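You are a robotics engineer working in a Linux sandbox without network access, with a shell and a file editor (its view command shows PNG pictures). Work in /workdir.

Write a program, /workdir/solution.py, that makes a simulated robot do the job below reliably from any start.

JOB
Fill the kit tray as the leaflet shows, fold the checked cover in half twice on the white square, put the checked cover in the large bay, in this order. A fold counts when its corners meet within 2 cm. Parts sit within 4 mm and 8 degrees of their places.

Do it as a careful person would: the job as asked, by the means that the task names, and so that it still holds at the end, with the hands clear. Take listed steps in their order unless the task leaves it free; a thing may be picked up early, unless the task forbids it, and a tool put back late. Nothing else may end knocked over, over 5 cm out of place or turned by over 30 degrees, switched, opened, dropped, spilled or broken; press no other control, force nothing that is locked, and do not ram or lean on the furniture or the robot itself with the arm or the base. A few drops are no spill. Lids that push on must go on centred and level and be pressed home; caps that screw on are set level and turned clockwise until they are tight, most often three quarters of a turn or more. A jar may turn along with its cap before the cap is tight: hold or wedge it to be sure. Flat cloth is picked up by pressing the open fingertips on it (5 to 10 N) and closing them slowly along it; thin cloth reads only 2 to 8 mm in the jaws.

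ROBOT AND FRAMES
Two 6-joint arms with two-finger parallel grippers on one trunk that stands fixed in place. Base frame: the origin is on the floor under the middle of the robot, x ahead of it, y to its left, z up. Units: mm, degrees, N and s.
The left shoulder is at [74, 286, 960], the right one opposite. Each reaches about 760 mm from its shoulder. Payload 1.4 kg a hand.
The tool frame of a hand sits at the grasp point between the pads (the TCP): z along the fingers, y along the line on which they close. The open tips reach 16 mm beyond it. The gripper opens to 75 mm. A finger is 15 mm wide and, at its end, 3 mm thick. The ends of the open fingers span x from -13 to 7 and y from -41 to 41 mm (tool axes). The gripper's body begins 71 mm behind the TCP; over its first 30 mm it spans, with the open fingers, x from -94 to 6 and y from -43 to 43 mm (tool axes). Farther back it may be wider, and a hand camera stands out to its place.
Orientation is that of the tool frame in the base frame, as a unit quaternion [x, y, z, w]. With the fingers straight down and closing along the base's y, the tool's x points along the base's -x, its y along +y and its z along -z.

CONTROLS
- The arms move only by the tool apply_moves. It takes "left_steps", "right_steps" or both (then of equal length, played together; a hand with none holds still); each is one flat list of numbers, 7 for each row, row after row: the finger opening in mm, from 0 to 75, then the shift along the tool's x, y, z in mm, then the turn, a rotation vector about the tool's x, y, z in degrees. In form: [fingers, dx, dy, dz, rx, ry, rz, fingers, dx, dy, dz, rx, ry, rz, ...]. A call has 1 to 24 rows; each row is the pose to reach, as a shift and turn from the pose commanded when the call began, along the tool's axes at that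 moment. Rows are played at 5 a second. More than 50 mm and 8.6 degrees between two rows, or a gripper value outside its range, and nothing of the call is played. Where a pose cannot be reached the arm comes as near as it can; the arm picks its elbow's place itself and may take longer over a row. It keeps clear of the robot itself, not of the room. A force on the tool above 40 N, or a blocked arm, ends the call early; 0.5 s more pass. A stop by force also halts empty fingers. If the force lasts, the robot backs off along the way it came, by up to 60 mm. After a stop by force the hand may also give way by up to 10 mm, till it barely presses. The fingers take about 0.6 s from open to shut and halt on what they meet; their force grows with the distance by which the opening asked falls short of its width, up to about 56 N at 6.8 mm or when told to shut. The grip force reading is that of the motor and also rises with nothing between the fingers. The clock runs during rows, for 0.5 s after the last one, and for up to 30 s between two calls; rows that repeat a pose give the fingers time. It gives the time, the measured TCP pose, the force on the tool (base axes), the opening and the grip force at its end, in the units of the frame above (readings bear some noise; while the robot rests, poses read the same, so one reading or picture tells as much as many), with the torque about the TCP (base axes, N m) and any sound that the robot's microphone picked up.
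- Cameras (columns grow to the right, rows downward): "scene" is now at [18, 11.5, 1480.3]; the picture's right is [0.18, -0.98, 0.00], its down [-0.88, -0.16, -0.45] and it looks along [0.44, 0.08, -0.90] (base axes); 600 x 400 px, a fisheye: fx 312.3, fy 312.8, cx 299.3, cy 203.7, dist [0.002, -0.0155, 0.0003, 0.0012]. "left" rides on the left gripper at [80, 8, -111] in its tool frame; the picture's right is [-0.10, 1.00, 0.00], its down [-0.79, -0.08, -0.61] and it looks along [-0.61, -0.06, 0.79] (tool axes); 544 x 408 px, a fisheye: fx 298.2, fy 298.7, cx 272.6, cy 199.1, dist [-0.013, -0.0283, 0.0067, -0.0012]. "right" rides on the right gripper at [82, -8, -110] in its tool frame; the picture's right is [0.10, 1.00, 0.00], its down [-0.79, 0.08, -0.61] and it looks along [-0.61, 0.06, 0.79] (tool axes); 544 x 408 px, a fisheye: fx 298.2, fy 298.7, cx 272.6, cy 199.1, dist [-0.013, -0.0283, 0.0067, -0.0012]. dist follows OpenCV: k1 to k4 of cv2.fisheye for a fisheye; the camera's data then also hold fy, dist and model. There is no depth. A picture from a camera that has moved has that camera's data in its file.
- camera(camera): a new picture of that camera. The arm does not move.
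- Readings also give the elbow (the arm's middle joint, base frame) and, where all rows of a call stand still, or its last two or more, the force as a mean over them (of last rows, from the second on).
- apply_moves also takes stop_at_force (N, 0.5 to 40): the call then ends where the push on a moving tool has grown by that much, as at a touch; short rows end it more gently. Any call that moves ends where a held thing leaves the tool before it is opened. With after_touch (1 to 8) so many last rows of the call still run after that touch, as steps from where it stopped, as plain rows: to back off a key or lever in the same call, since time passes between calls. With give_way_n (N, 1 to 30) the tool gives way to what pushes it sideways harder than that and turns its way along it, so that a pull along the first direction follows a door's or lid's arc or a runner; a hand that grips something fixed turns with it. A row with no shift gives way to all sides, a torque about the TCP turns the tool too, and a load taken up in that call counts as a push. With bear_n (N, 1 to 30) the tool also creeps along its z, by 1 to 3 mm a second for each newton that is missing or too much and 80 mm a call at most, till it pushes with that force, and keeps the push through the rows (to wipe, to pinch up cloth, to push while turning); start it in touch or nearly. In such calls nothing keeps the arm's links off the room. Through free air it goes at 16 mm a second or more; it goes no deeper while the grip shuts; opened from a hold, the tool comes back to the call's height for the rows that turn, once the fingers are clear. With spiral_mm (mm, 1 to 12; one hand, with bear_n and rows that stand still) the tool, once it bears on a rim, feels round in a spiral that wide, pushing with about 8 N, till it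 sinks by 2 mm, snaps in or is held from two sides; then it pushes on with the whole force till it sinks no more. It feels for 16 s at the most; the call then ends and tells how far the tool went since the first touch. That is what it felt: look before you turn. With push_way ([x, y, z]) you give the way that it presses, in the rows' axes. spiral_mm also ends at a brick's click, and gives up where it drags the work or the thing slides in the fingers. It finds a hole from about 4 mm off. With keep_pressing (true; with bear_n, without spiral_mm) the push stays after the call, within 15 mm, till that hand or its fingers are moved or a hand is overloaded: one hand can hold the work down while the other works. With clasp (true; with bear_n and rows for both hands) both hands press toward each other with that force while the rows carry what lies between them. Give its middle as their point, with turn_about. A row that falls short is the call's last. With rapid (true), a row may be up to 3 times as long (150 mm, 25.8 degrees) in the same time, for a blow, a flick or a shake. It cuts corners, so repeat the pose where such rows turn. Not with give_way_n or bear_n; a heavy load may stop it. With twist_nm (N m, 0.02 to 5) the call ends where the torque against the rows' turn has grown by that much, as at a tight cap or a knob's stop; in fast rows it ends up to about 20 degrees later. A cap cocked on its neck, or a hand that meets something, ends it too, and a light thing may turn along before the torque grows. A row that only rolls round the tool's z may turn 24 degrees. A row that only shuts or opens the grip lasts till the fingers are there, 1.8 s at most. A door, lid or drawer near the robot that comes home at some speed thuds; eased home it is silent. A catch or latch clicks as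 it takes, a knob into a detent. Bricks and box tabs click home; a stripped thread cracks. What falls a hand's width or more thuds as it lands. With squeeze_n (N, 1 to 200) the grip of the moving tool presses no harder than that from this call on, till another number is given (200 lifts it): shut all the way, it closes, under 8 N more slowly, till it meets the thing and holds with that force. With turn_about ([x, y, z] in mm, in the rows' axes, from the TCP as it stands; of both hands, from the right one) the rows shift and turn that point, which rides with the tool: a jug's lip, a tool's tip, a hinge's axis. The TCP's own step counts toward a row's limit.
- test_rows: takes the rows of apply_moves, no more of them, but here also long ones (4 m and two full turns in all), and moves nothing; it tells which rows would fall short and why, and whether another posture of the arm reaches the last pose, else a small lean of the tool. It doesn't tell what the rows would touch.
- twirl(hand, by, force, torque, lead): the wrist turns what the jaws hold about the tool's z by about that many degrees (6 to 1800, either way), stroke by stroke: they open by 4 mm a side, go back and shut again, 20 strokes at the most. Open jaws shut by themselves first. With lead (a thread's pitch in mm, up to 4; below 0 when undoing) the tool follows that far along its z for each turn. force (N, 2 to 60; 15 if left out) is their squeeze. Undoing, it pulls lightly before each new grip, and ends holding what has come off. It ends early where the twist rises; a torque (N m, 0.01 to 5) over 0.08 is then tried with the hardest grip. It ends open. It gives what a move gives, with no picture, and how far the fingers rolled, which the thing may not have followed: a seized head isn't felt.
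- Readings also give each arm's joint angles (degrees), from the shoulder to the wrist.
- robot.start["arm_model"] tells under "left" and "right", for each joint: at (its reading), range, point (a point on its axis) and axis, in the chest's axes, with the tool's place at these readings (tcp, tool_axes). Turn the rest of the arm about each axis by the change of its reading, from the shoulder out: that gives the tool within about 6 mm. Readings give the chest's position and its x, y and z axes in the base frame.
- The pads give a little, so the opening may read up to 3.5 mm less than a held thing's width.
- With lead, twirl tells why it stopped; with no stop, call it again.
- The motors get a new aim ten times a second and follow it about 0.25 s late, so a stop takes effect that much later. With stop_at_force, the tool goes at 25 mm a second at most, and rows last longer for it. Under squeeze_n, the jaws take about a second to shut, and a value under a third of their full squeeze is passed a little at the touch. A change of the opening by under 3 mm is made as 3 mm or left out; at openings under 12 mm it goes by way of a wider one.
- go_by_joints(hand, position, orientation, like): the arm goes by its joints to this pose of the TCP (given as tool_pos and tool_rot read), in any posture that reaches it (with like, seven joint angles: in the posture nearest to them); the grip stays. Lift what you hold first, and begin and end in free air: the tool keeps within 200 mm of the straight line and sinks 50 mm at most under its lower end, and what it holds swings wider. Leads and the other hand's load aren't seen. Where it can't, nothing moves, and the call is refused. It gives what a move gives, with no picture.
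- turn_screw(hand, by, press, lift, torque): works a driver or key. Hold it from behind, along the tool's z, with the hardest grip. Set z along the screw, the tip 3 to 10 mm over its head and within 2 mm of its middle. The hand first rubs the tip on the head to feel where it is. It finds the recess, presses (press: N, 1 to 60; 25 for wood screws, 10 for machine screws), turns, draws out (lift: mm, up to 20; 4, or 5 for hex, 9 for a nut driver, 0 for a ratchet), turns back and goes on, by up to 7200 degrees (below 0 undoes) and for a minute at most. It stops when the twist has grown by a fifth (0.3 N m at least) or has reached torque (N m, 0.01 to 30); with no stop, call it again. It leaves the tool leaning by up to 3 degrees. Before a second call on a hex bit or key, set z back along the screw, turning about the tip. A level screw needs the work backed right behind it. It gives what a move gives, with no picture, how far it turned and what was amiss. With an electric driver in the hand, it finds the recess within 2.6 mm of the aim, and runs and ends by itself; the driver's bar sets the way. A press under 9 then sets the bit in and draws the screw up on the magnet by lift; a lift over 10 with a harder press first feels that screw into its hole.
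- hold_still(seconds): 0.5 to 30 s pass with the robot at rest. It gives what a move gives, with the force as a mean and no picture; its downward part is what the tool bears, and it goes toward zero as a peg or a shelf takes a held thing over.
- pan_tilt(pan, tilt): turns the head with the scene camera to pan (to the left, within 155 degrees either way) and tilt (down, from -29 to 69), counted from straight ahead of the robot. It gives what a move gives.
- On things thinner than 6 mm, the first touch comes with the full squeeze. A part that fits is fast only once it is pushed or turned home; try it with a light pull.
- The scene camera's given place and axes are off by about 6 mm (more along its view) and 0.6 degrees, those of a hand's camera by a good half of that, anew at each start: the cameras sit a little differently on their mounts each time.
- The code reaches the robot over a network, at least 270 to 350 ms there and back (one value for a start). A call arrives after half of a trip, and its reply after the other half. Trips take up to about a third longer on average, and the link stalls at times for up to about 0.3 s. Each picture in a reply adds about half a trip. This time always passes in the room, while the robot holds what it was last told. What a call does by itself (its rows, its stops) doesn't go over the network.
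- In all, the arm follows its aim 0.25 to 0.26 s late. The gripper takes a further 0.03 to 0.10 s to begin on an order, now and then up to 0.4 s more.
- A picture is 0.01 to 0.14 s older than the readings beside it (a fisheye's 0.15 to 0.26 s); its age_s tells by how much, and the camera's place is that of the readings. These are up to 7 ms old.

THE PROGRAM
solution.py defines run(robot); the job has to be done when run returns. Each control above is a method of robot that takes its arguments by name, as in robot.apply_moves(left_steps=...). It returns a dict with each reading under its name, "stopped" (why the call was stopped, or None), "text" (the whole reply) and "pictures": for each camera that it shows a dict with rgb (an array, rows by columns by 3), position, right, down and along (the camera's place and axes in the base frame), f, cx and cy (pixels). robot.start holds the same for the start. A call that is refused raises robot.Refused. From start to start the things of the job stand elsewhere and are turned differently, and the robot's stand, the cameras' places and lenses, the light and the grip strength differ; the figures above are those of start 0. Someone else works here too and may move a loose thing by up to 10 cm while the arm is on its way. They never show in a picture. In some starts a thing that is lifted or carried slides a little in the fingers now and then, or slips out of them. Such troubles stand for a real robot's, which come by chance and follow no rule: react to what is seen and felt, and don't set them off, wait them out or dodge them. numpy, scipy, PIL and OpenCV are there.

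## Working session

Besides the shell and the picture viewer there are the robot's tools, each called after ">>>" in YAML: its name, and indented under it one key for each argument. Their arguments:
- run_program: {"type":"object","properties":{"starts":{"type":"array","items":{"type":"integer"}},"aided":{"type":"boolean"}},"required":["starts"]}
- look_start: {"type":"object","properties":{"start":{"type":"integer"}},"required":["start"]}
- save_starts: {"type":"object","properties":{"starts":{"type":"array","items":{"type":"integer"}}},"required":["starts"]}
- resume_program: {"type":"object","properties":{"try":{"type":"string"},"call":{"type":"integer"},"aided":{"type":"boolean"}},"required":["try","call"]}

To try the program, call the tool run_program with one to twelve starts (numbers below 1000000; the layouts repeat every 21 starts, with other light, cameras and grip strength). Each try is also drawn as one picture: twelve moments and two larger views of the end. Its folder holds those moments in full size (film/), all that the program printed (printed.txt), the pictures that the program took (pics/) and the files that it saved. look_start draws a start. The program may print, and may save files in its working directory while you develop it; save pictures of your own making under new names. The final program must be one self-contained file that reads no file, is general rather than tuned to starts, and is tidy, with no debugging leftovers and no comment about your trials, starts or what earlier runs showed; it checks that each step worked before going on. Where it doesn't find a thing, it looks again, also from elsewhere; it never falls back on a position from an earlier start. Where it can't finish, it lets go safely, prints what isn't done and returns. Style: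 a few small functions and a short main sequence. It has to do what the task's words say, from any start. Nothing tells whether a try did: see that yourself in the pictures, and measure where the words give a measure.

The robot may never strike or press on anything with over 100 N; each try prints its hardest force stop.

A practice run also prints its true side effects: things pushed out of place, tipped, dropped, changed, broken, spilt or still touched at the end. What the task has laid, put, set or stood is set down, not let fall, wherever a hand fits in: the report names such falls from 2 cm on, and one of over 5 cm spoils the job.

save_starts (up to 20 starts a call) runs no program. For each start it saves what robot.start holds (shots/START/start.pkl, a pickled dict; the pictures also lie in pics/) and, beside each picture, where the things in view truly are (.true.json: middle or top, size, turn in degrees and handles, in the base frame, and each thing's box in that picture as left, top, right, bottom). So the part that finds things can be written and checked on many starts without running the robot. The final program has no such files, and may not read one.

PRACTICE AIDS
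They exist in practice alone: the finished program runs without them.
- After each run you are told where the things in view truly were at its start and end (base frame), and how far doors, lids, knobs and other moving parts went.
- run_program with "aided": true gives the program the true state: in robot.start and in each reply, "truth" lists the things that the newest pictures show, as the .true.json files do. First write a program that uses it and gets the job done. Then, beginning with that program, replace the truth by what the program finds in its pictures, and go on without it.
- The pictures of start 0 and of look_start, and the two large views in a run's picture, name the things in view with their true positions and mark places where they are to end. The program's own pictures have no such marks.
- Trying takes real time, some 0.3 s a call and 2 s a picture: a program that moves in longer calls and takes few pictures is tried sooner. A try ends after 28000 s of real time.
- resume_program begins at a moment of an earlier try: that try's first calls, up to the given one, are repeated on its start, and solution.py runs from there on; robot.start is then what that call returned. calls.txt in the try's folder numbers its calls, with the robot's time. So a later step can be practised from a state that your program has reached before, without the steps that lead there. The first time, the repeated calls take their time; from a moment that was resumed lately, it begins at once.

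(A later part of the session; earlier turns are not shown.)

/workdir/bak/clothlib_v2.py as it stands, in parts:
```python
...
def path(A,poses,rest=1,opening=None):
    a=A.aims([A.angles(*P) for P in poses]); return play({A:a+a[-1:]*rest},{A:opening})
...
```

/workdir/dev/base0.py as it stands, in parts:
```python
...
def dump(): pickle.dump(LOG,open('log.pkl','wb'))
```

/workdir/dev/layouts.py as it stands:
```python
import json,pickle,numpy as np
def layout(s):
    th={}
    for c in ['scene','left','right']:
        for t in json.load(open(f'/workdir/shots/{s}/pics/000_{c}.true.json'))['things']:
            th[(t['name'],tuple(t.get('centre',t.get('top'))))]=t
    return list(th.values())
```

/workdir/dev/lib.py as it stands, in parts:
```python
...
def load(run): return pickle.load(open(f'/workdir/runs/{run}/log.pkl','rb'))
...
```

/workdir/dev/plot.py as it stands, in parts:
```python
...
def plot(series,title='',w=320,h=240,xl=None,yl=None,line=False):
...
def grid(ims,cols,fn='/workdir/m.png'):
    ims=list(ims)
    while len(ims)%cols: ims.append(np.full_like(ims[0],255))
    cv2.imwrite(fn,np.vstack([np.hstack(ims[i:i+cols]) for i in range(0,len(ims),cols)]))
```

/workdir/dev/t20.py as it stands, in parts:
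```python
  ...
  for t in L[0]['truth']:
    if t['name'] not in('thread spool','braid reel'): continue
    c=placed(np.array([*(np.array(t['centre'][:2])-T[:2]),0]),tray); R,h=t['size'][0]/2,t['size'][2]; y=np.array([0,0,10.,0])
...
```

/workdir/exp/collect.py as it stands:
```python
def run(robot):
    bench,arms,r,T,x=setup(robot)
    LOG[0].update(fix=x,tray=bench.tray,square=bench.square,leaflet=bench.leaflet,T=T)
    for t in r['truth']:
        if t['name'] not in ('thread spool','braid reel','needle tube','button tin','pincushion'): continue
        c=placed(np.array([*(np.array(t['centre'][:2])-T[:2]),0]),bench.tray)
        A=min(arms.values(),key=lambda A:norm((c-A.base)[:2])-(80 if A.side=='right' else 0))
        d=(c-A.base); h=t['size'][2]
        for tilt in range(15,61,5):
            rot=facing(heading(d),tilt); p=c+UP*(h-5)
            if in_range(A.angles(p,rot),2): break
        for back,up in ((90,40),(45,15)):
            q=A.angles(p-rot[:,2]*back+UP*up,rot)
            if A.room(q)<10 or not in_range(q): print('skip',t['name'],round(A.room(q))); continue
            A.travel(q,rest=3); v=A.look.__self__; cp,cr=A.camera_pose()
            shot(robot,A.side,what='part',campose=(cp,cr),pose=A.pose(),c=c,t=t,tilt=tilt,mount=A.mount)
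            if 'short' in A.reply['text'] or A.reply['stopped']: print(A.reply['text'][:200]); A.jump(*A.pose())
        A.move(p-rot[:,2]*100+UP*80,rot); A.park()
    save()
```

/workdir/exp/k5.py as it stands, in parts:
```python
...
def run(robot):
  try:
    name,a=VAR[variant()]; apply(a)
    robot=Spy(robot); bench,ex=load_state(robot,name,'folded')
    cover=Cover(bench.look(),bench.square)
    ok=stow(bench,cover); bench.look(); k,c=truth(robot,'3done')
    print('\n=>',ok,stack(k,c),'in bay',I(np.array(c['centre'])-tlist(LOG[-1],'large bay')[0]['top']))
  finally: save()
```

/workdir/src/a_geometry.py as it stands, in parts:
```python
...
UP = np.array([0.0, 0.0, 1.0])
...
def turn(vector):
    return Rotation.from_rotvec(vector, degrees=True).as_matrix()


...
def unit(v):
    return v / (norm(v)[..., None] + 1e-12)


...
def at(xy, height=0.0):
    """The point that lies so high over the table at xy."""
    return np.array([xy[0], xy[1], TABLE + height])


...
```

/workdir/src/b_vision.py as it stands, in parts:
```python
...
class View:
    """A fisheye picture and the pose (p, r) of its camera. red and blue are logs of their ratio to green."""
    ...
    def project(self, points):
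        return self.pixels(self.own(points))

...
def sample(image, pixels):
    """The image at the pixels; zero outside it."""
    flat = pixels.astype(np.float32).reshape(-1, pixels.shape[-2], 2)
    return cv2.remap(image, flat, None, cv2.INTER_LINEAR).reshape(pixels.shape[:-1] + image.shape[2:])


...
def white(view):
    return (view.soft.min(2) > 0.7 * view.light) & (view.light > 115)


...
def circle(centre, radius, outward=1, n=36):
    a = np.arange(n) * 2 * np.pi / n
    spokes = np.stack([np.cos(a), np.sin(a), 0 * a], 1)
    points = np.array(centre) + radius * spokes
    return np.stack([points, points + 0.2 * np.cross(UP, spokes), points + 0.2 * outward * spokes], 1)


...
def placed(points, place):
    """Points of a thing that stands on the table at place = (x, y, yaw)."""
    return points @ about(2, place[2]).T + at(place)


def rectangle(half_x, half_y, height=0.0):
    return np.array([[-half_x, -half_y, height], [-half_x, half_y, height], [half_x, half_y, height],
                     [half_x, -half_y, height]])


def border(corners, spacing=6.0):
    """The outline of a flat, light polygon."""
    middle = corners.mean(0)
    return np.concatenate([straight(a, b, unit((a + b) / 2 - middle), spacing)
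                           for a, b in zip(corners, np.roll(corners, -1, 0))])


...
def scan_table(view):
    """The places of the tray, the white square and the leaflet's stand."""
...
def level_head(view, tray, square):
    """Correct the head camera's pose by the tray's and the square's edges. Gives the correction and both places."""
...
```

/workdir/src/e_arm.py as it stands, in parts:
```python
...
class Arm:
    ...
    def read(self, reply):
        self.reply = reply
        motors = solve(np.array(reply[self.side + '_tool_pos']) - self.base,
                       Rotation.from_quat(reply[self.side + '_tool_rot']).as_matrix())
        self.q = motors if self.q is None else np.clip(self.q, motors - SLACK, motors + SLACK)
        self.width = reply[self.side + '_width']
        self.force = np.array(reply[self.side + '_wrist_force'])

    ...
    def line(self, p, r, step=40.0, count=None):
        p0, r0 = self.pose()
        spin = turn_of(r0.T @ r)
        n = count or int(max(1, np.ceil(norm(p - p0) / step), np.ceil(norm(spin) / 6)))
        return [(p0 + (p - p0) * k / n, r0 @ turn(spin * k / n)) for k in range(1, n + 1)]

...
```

View /workdir/m.png

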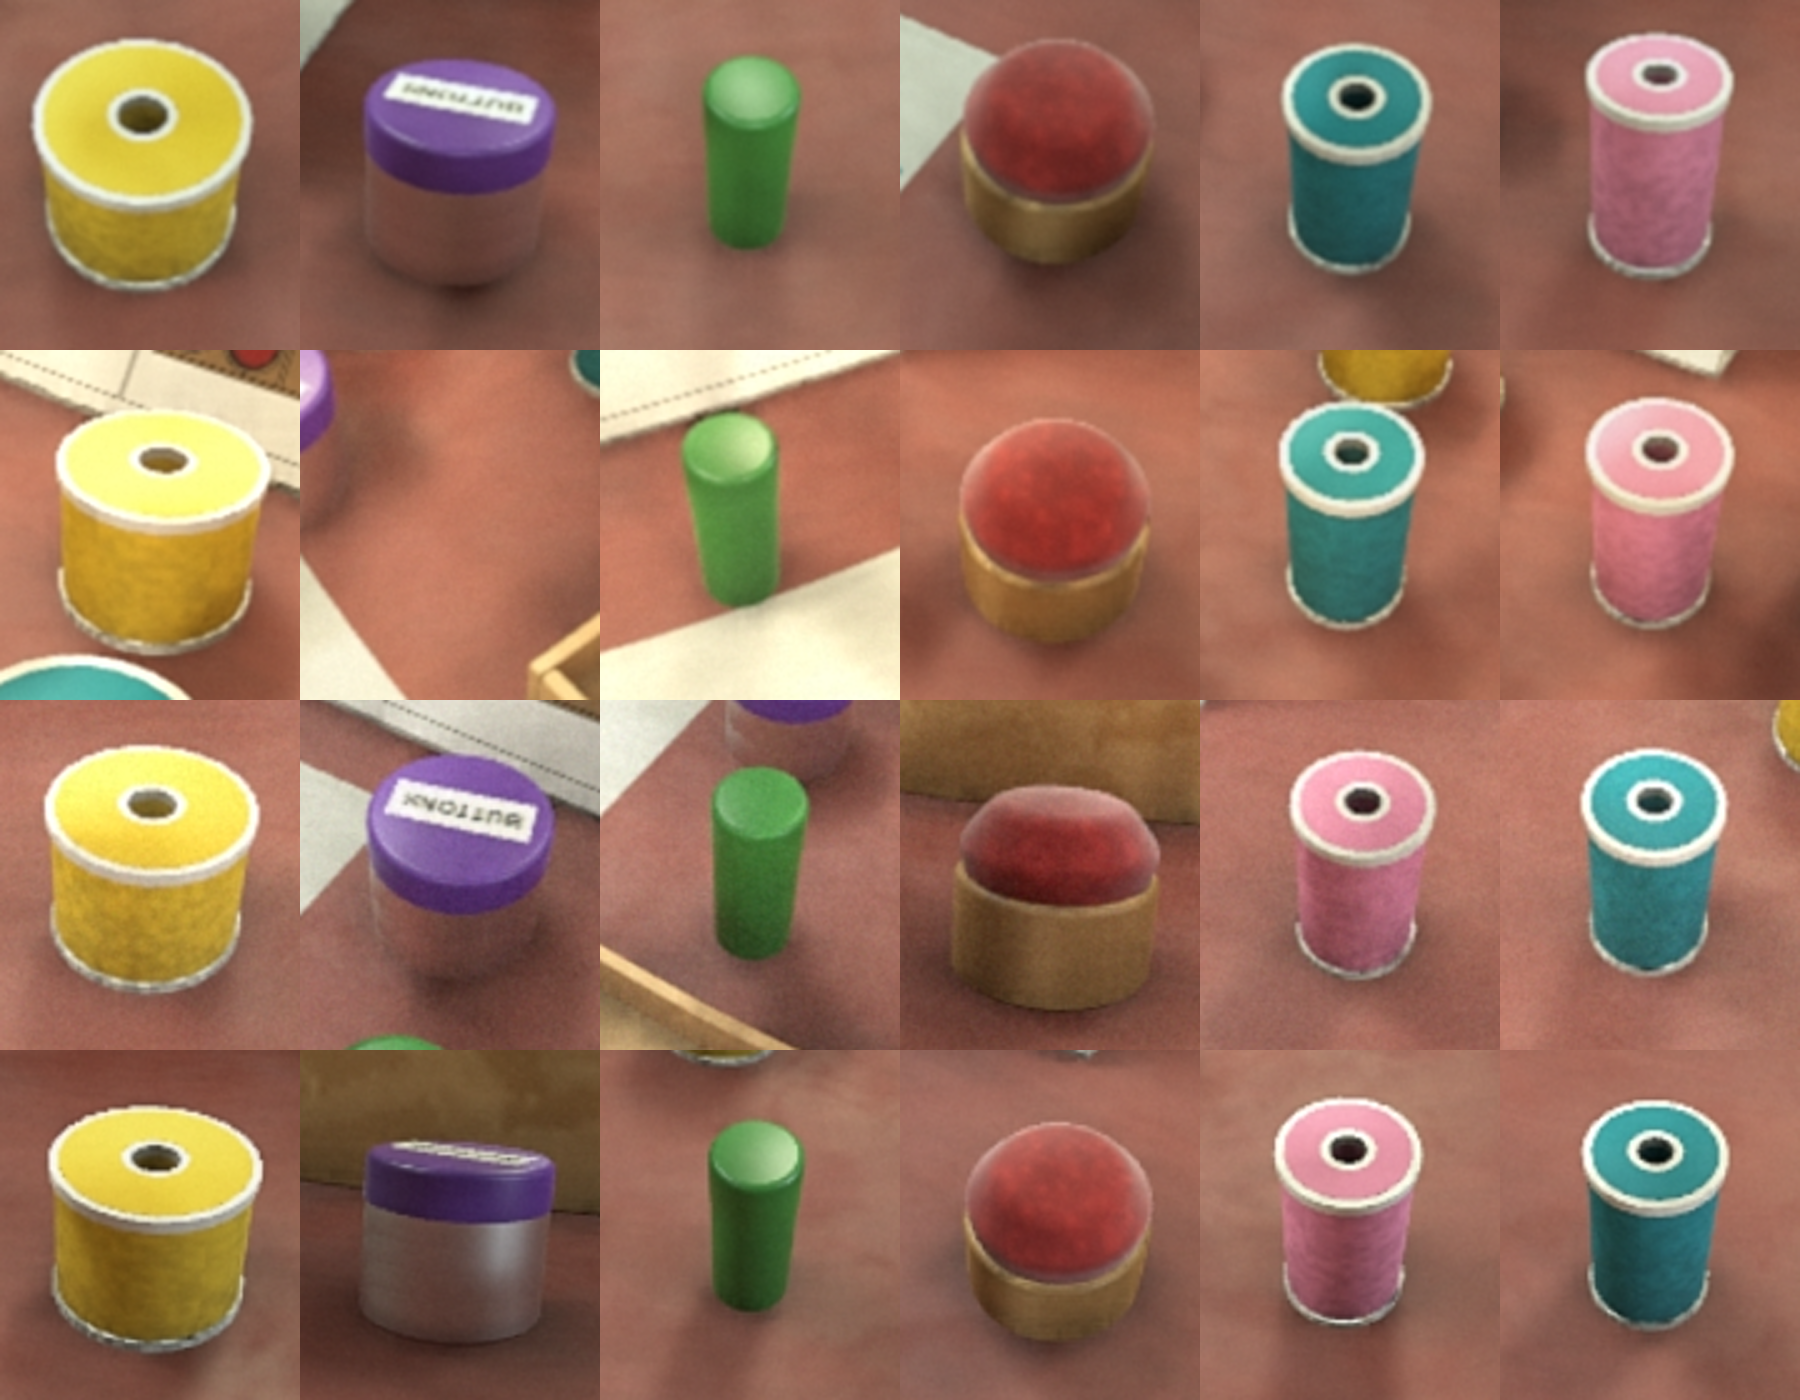

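```bash
cd /workdir && cat > dev/t50.py <<'E'
import sys,os; sys.path.insert(0,'dev')
class P: pass
from lib import *
seen={}
for d in sorted(glob.glob('runs/*_start*')):
    s=int(d.split('start')[1])
    if s in seen or not os.path.exists(d+'/log.pkl'): continue
    L=pickle.load(open(d+'/log.pkl','rb'))
    for e in L:
        if isinstance(e,dict) and e.get('what')=='first' and e.get('side')=='scene': seen[s]=(d,e); break
print({s:d for s,(d,e) in seen.items()})
pickle.dump({s:e for s,(d,e) in seen.items()},open('dev/firsts.pkl','wb'))
E
python3 dev/t50.py
```

```text
{0: 'runs/014_start0', 10: 'runs/014_start10', 11: 'runs/014_start11', 16: 'runs/014_start16', 2: 'runs/014_start2', 5: 'runs/014_start5', 1: 'runs/016_start1', 4: 'runs/016_start4', 6: 'runs/017_start6', 14: 'runs/021_start14', 9: 'runs/022_start9'}
```

```bash
cd /workdir && cat > dev/t51.py <<'E'
import sys,os; sys.path.insert(0,'dev')
class P: pass
from lib import *
from layouts import layout
import matplotlib; matplotlib.use('Agg'); import matplotlib.pyplot as plt
fig,ax=plt.subplots(1,3,figsize=(21,8))
def put(a,v,pts,col,w=(0,0)):
    u=v.project(pts)[None]; r,b=sample(v.red,u)[0],sample(v.blue,u)[0]
    a.plot(np.median(r)-w[0],np.median(b)-w[1],'o',color=col,ms=5,mec='k',mew=.3); return np.median(r),np.median(b)
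F=pickle.load(open('dev/firsts.pkl','rb'))
def col(v,t,c):
    n=t['name']
    if n=='thread spool':
        u=v.project(c+UP*30)[None,None]; return 'pink' if sample(v.red,u)[0,0]>0 else 'teal'
    return {'braid reel':'yellow','needle tube':'green','button tin':'purple','pincushion':'red'}.get(n)
def pts(v,t,c):
    R,H=t['size'][0]/2,t['size'][2]; near=unit((v.p-c)*[1,1,0]); side=np.cross(UP,near)
    top=c+UP*H+np.array([side*R*.6,-side*R*.6,near*R*.6,-near*R*.6])
    z={'button tin':(33,36),'pincushion':(32,36)}.get(t['name'],(H*.3,H*.6))
    return top,np.array([c+near*R*.95+side*k*R*.3+UP*h for k in(-1,0,1) for h in z])
for s,e in F.items():
    v=View(e['pic']); tray,sq,lf=scan_table(v); x,tray,sq=level_head(v,tray,sq); v.p,v.r=v.p+x[:3],turn(x[3:])@v.r
    T=np.array([t for t in e['truth'] if t['name']=='large bay'][0]['top'])+[0,65,0]
    u=v.project(placed(border(rectangle(172,172))[:,0],sq))[None]; ok=sample(white(v).astype(np.float32),u)[0]>.99
    w=np.median(sample(v.red,u)[0][ok]),np.median(sample(v.blue,u)[0][ok]); print(s,np.round(w,2),np.median(sample(v.light,u)[0][ok]).round())
    for a,ww in((ax[0],(0,0)),(ax[1],w)):
      for t in e['truth']:
        if 'centre' not in t or 'size' not in t: continue
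        c=at(np.array(t['centre'][:2])-T[:2]+tray[:2]); k=col(v,t,c)
        if k:
            for p in pts(v,t,c): put(a,v,p,k,ww)
      for d in([150,-200],[-20,-220],[250,-100],[130,0]): put(a,v,at(tray[:2]+d)[None],'brown',ww)
      for d in([0,-65],[-30,90]): put(a,v,at(tray[:2]+d)[None],'tan',ww)
for s in (0,2,5,10,11,16):
    for e in load(f'014_start{s}')[1:]:
        v=View(e['pic']); v.p,v.r=e['campose']; c=e['c']+UP*8; k=col(v,e['t'],c)
        for p in pts(v,e['t'],c): put(ax[2],v,p,k)
        side=np.cross(UP,unit((v.p-c)*[1,1,0]))
        for g in(1,-1): put(ax[2],v,(c+g*side*40)[None],'brown')
        if k=='red': put(ax[2],v,(c+unit((v.p-c)*[1,1,0])*24+UP*10)[None],'tan')
for a in ax: a.grid(); a.set_xlim(-2,1.8); a.set_ylim(-2.2,1.4)
plt.tight_layout(); plt.savefig('m.png',dpi=80)
E
python3 dev/t51.py
```

```text
Traceback (most recent call last):
  File "/workdir/dev/t51.py", line 5, in <module>
    import matplotlib; matplotlib.use('Agg'); import matplotlib.pyplot as plt
    ^^^^^^^^^^^^^^^^^
ModuleNotFoundError: No module named 'matplotlib'
```

View /workdir/m.png

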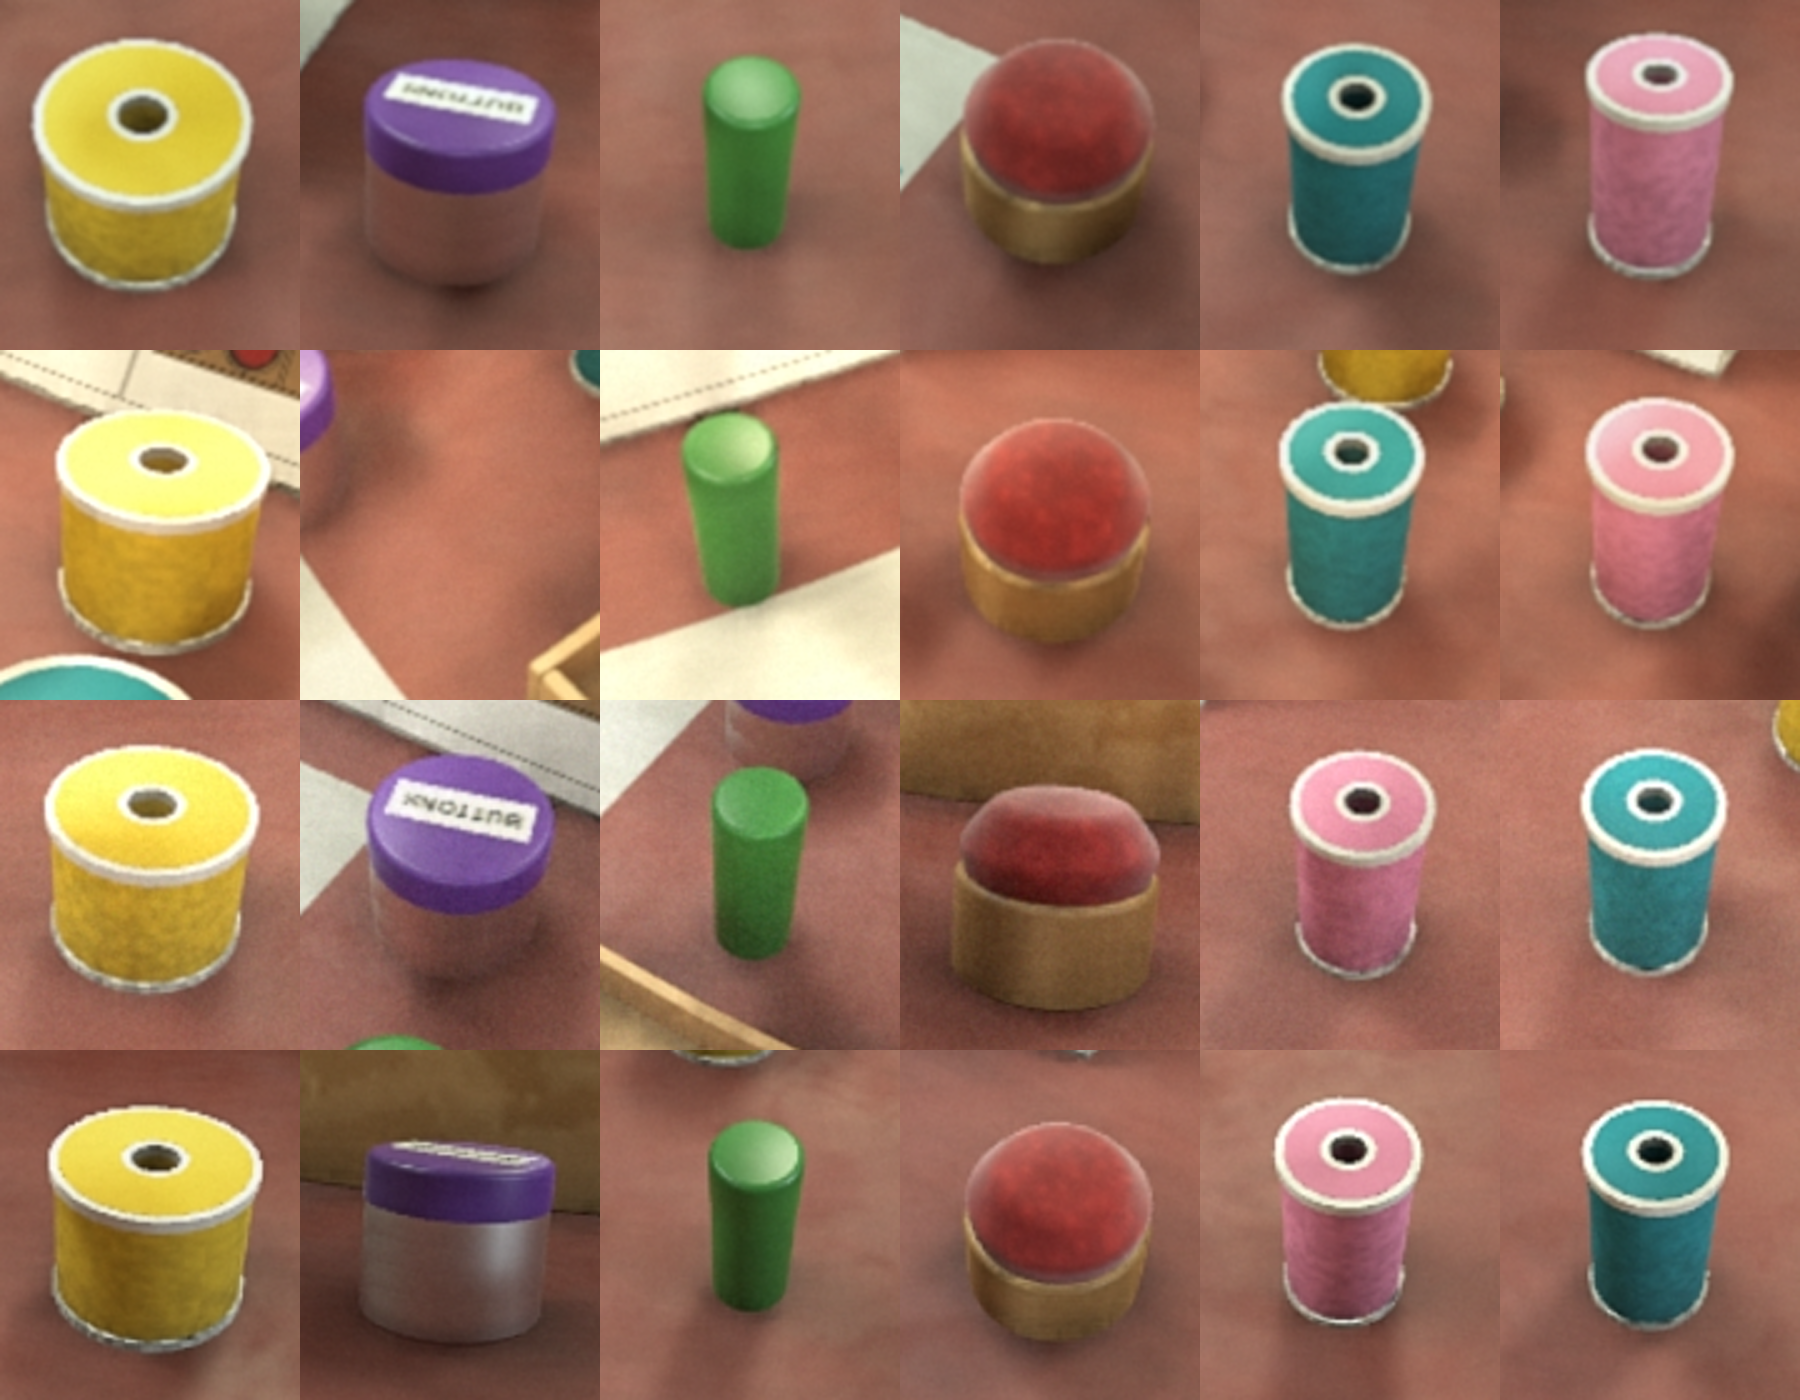

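```bash
cd /workdir && python3 - <<'E'
s=open('dev/t51.py').read()
s=s.replace("import matplotlib; matplotlib.use('Agg'); import matplotlib.pyplot as plt\nfig,ax=plt.subplots(1,3,figsize=(21,8))","""ax=[np.full((540,540,3),255,np.uint8) for _ in range(3)]
C=dict(pink=(200,120,255),teal=(160,160,0),yellow=(0,210,230),green=(0,170,0),purple=(200,0,130),red=(0,0,255),brown=(40,40,90),tan=(110,160,200))
def px(r,b): return int((r+1.9)*150),int((1.4-b)*150)
for a in ax:
    for k in np.arange(-2,2,.5): cv2.line(a,px(k,-3),px(k,3),(200*(k!=0),)*3); cv2.line(a,px(-3,k),px(3,k),(200*(k!=0),)*3)""")
s=s.replace("a.plot(np.median(r)-w[0],np.median(b)-w[1],'o',color=col,ms=5,mec='k',mew=.3)","cv2.circle(a,px(np.median(r)-w[0],np.median(b)-w[1]),3,C[col],-1)")
s=s[:s.index("for a in ax: a.grid()")]+"cv2.imwrite('m.png',np.hstack(ax))\n"
open('dev/t51.py','w').write(s)
E
python3 dev/t51.py
```

```text
Traceback (most recent call last):
  File "/workdir/dev/t51.py", line 9, in <module>
    for k in np.arange(-2,2,.5): cv2.line(a,px(k,-3),px(k,3),(200*(k!=0),)*3); cv2.line(a,px(-3,k),px(3,k),(200*(k!=0),)*3)
                                 ~~~~~~~~^^^^^^^^^^^^^^^^^^^^^^^^^^^^^^^^^^^^
cv2.error: OpenCV(4.12.0) :-1: error: (-5:Bad argument) in function 'line'
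> Overload resolution failed:
>  - Scalar value for argument 'color' is not numeric
>  - Scalar value for argument 'color' is not numeric
```

View /workdir/m.png

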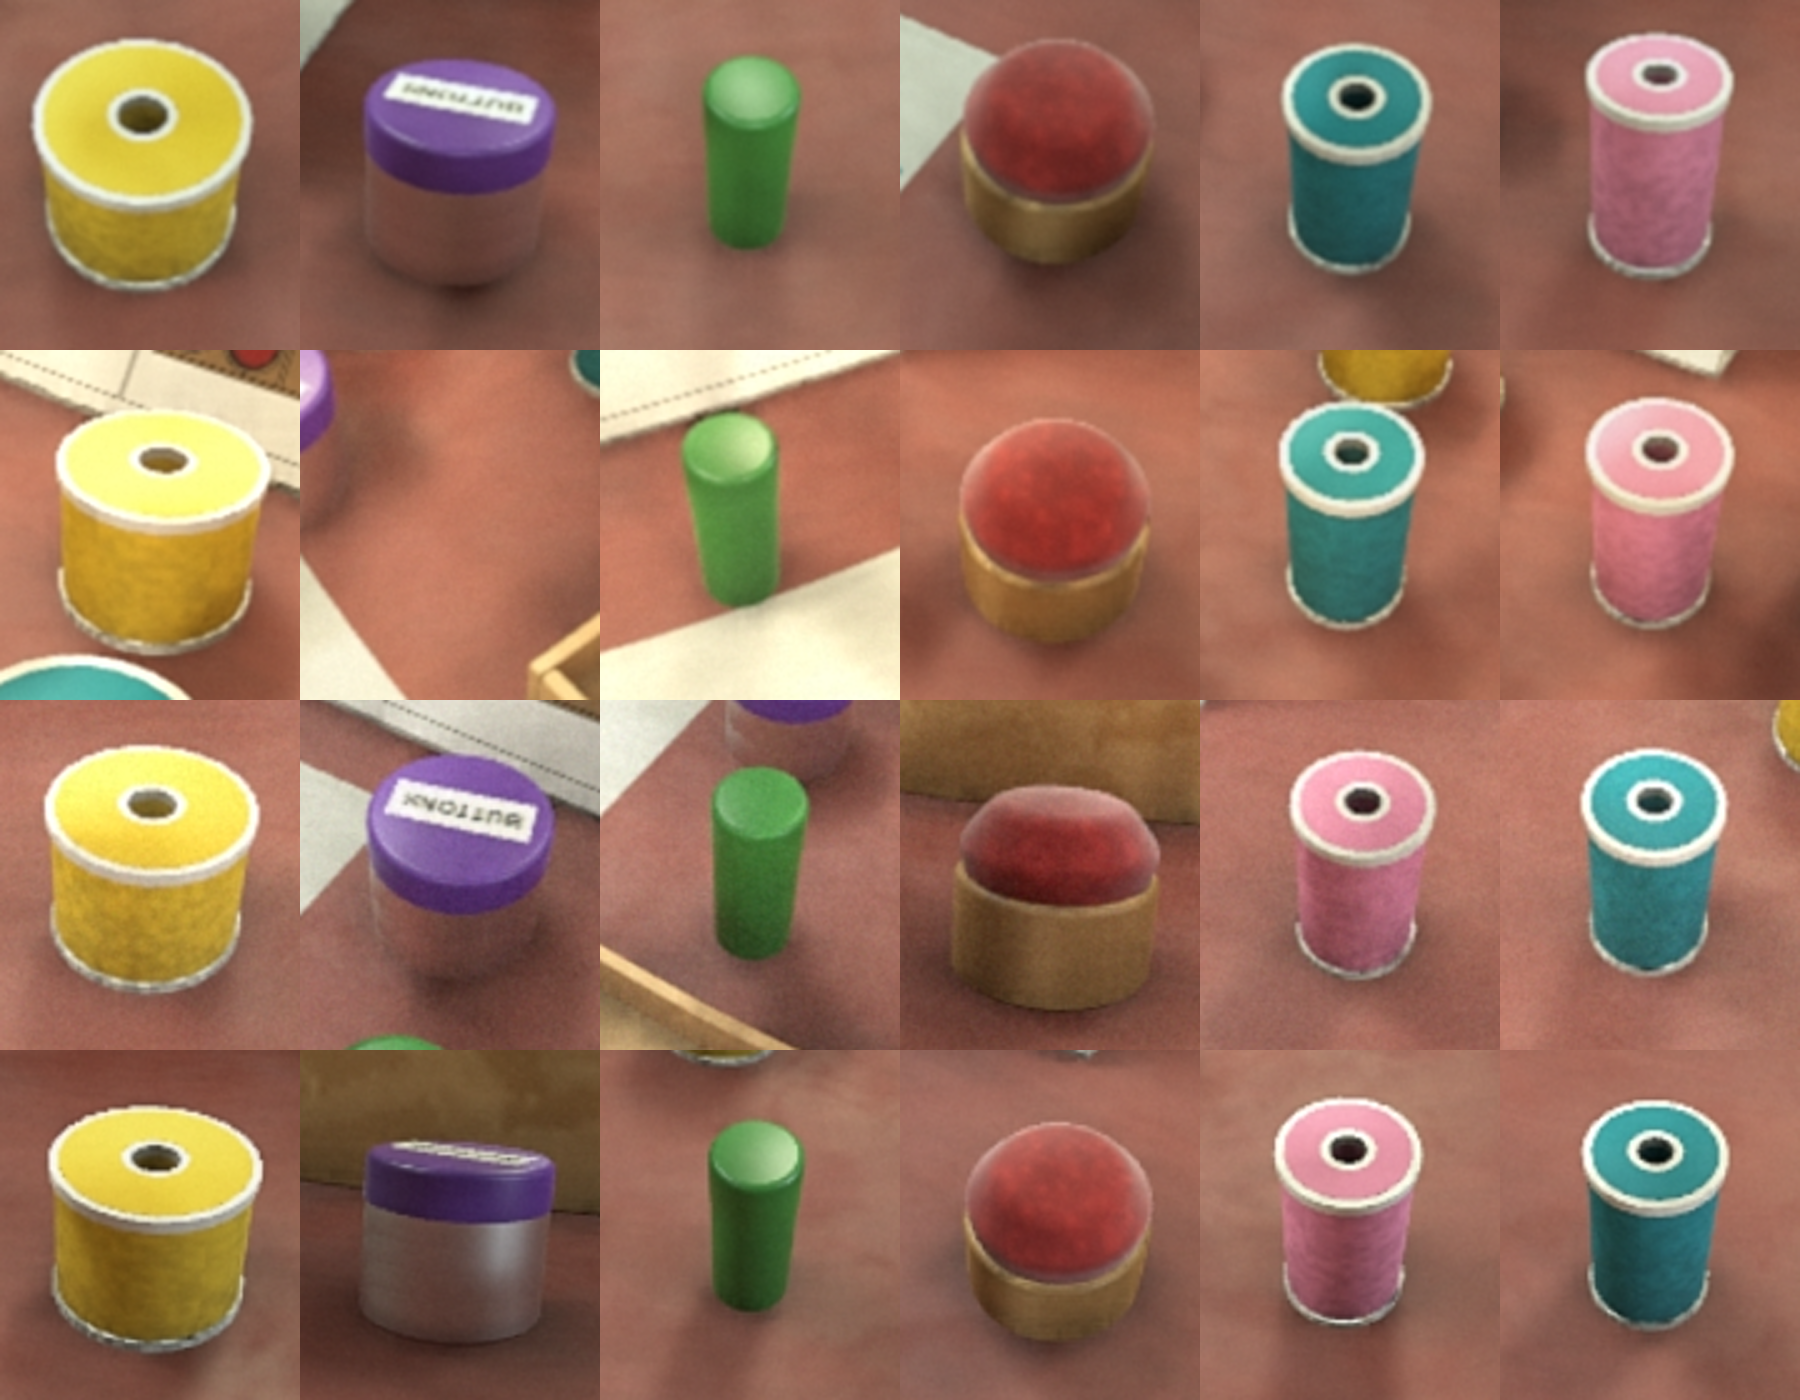

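```bash
cd /workdir && rm -f m.png && sed -i 's/(200\*(k!=0),)/(200*int(k!=0),)/g' dev/t51.py && python3 dev/t51.py
```

```text
0 [ 0.02 -0.12] 222.0
10 [-0.03 -0.08] 218.0
11 [ 0.03 -0.12] 201.0
16 [ 0.04 -0.15] 233.0
2 [ 0.04 -0.16] 249.0
5 [-0.   -0.05] 254.0
1 [ 0.03 -0.14] 210.0
4 [ 0.11 -0.17] 221.0
6 [ 0.05 -0.08] 236.0
14 [ 0.02 -0.18] 177.0
9 [ 0.02 -0.08] 224.0
```

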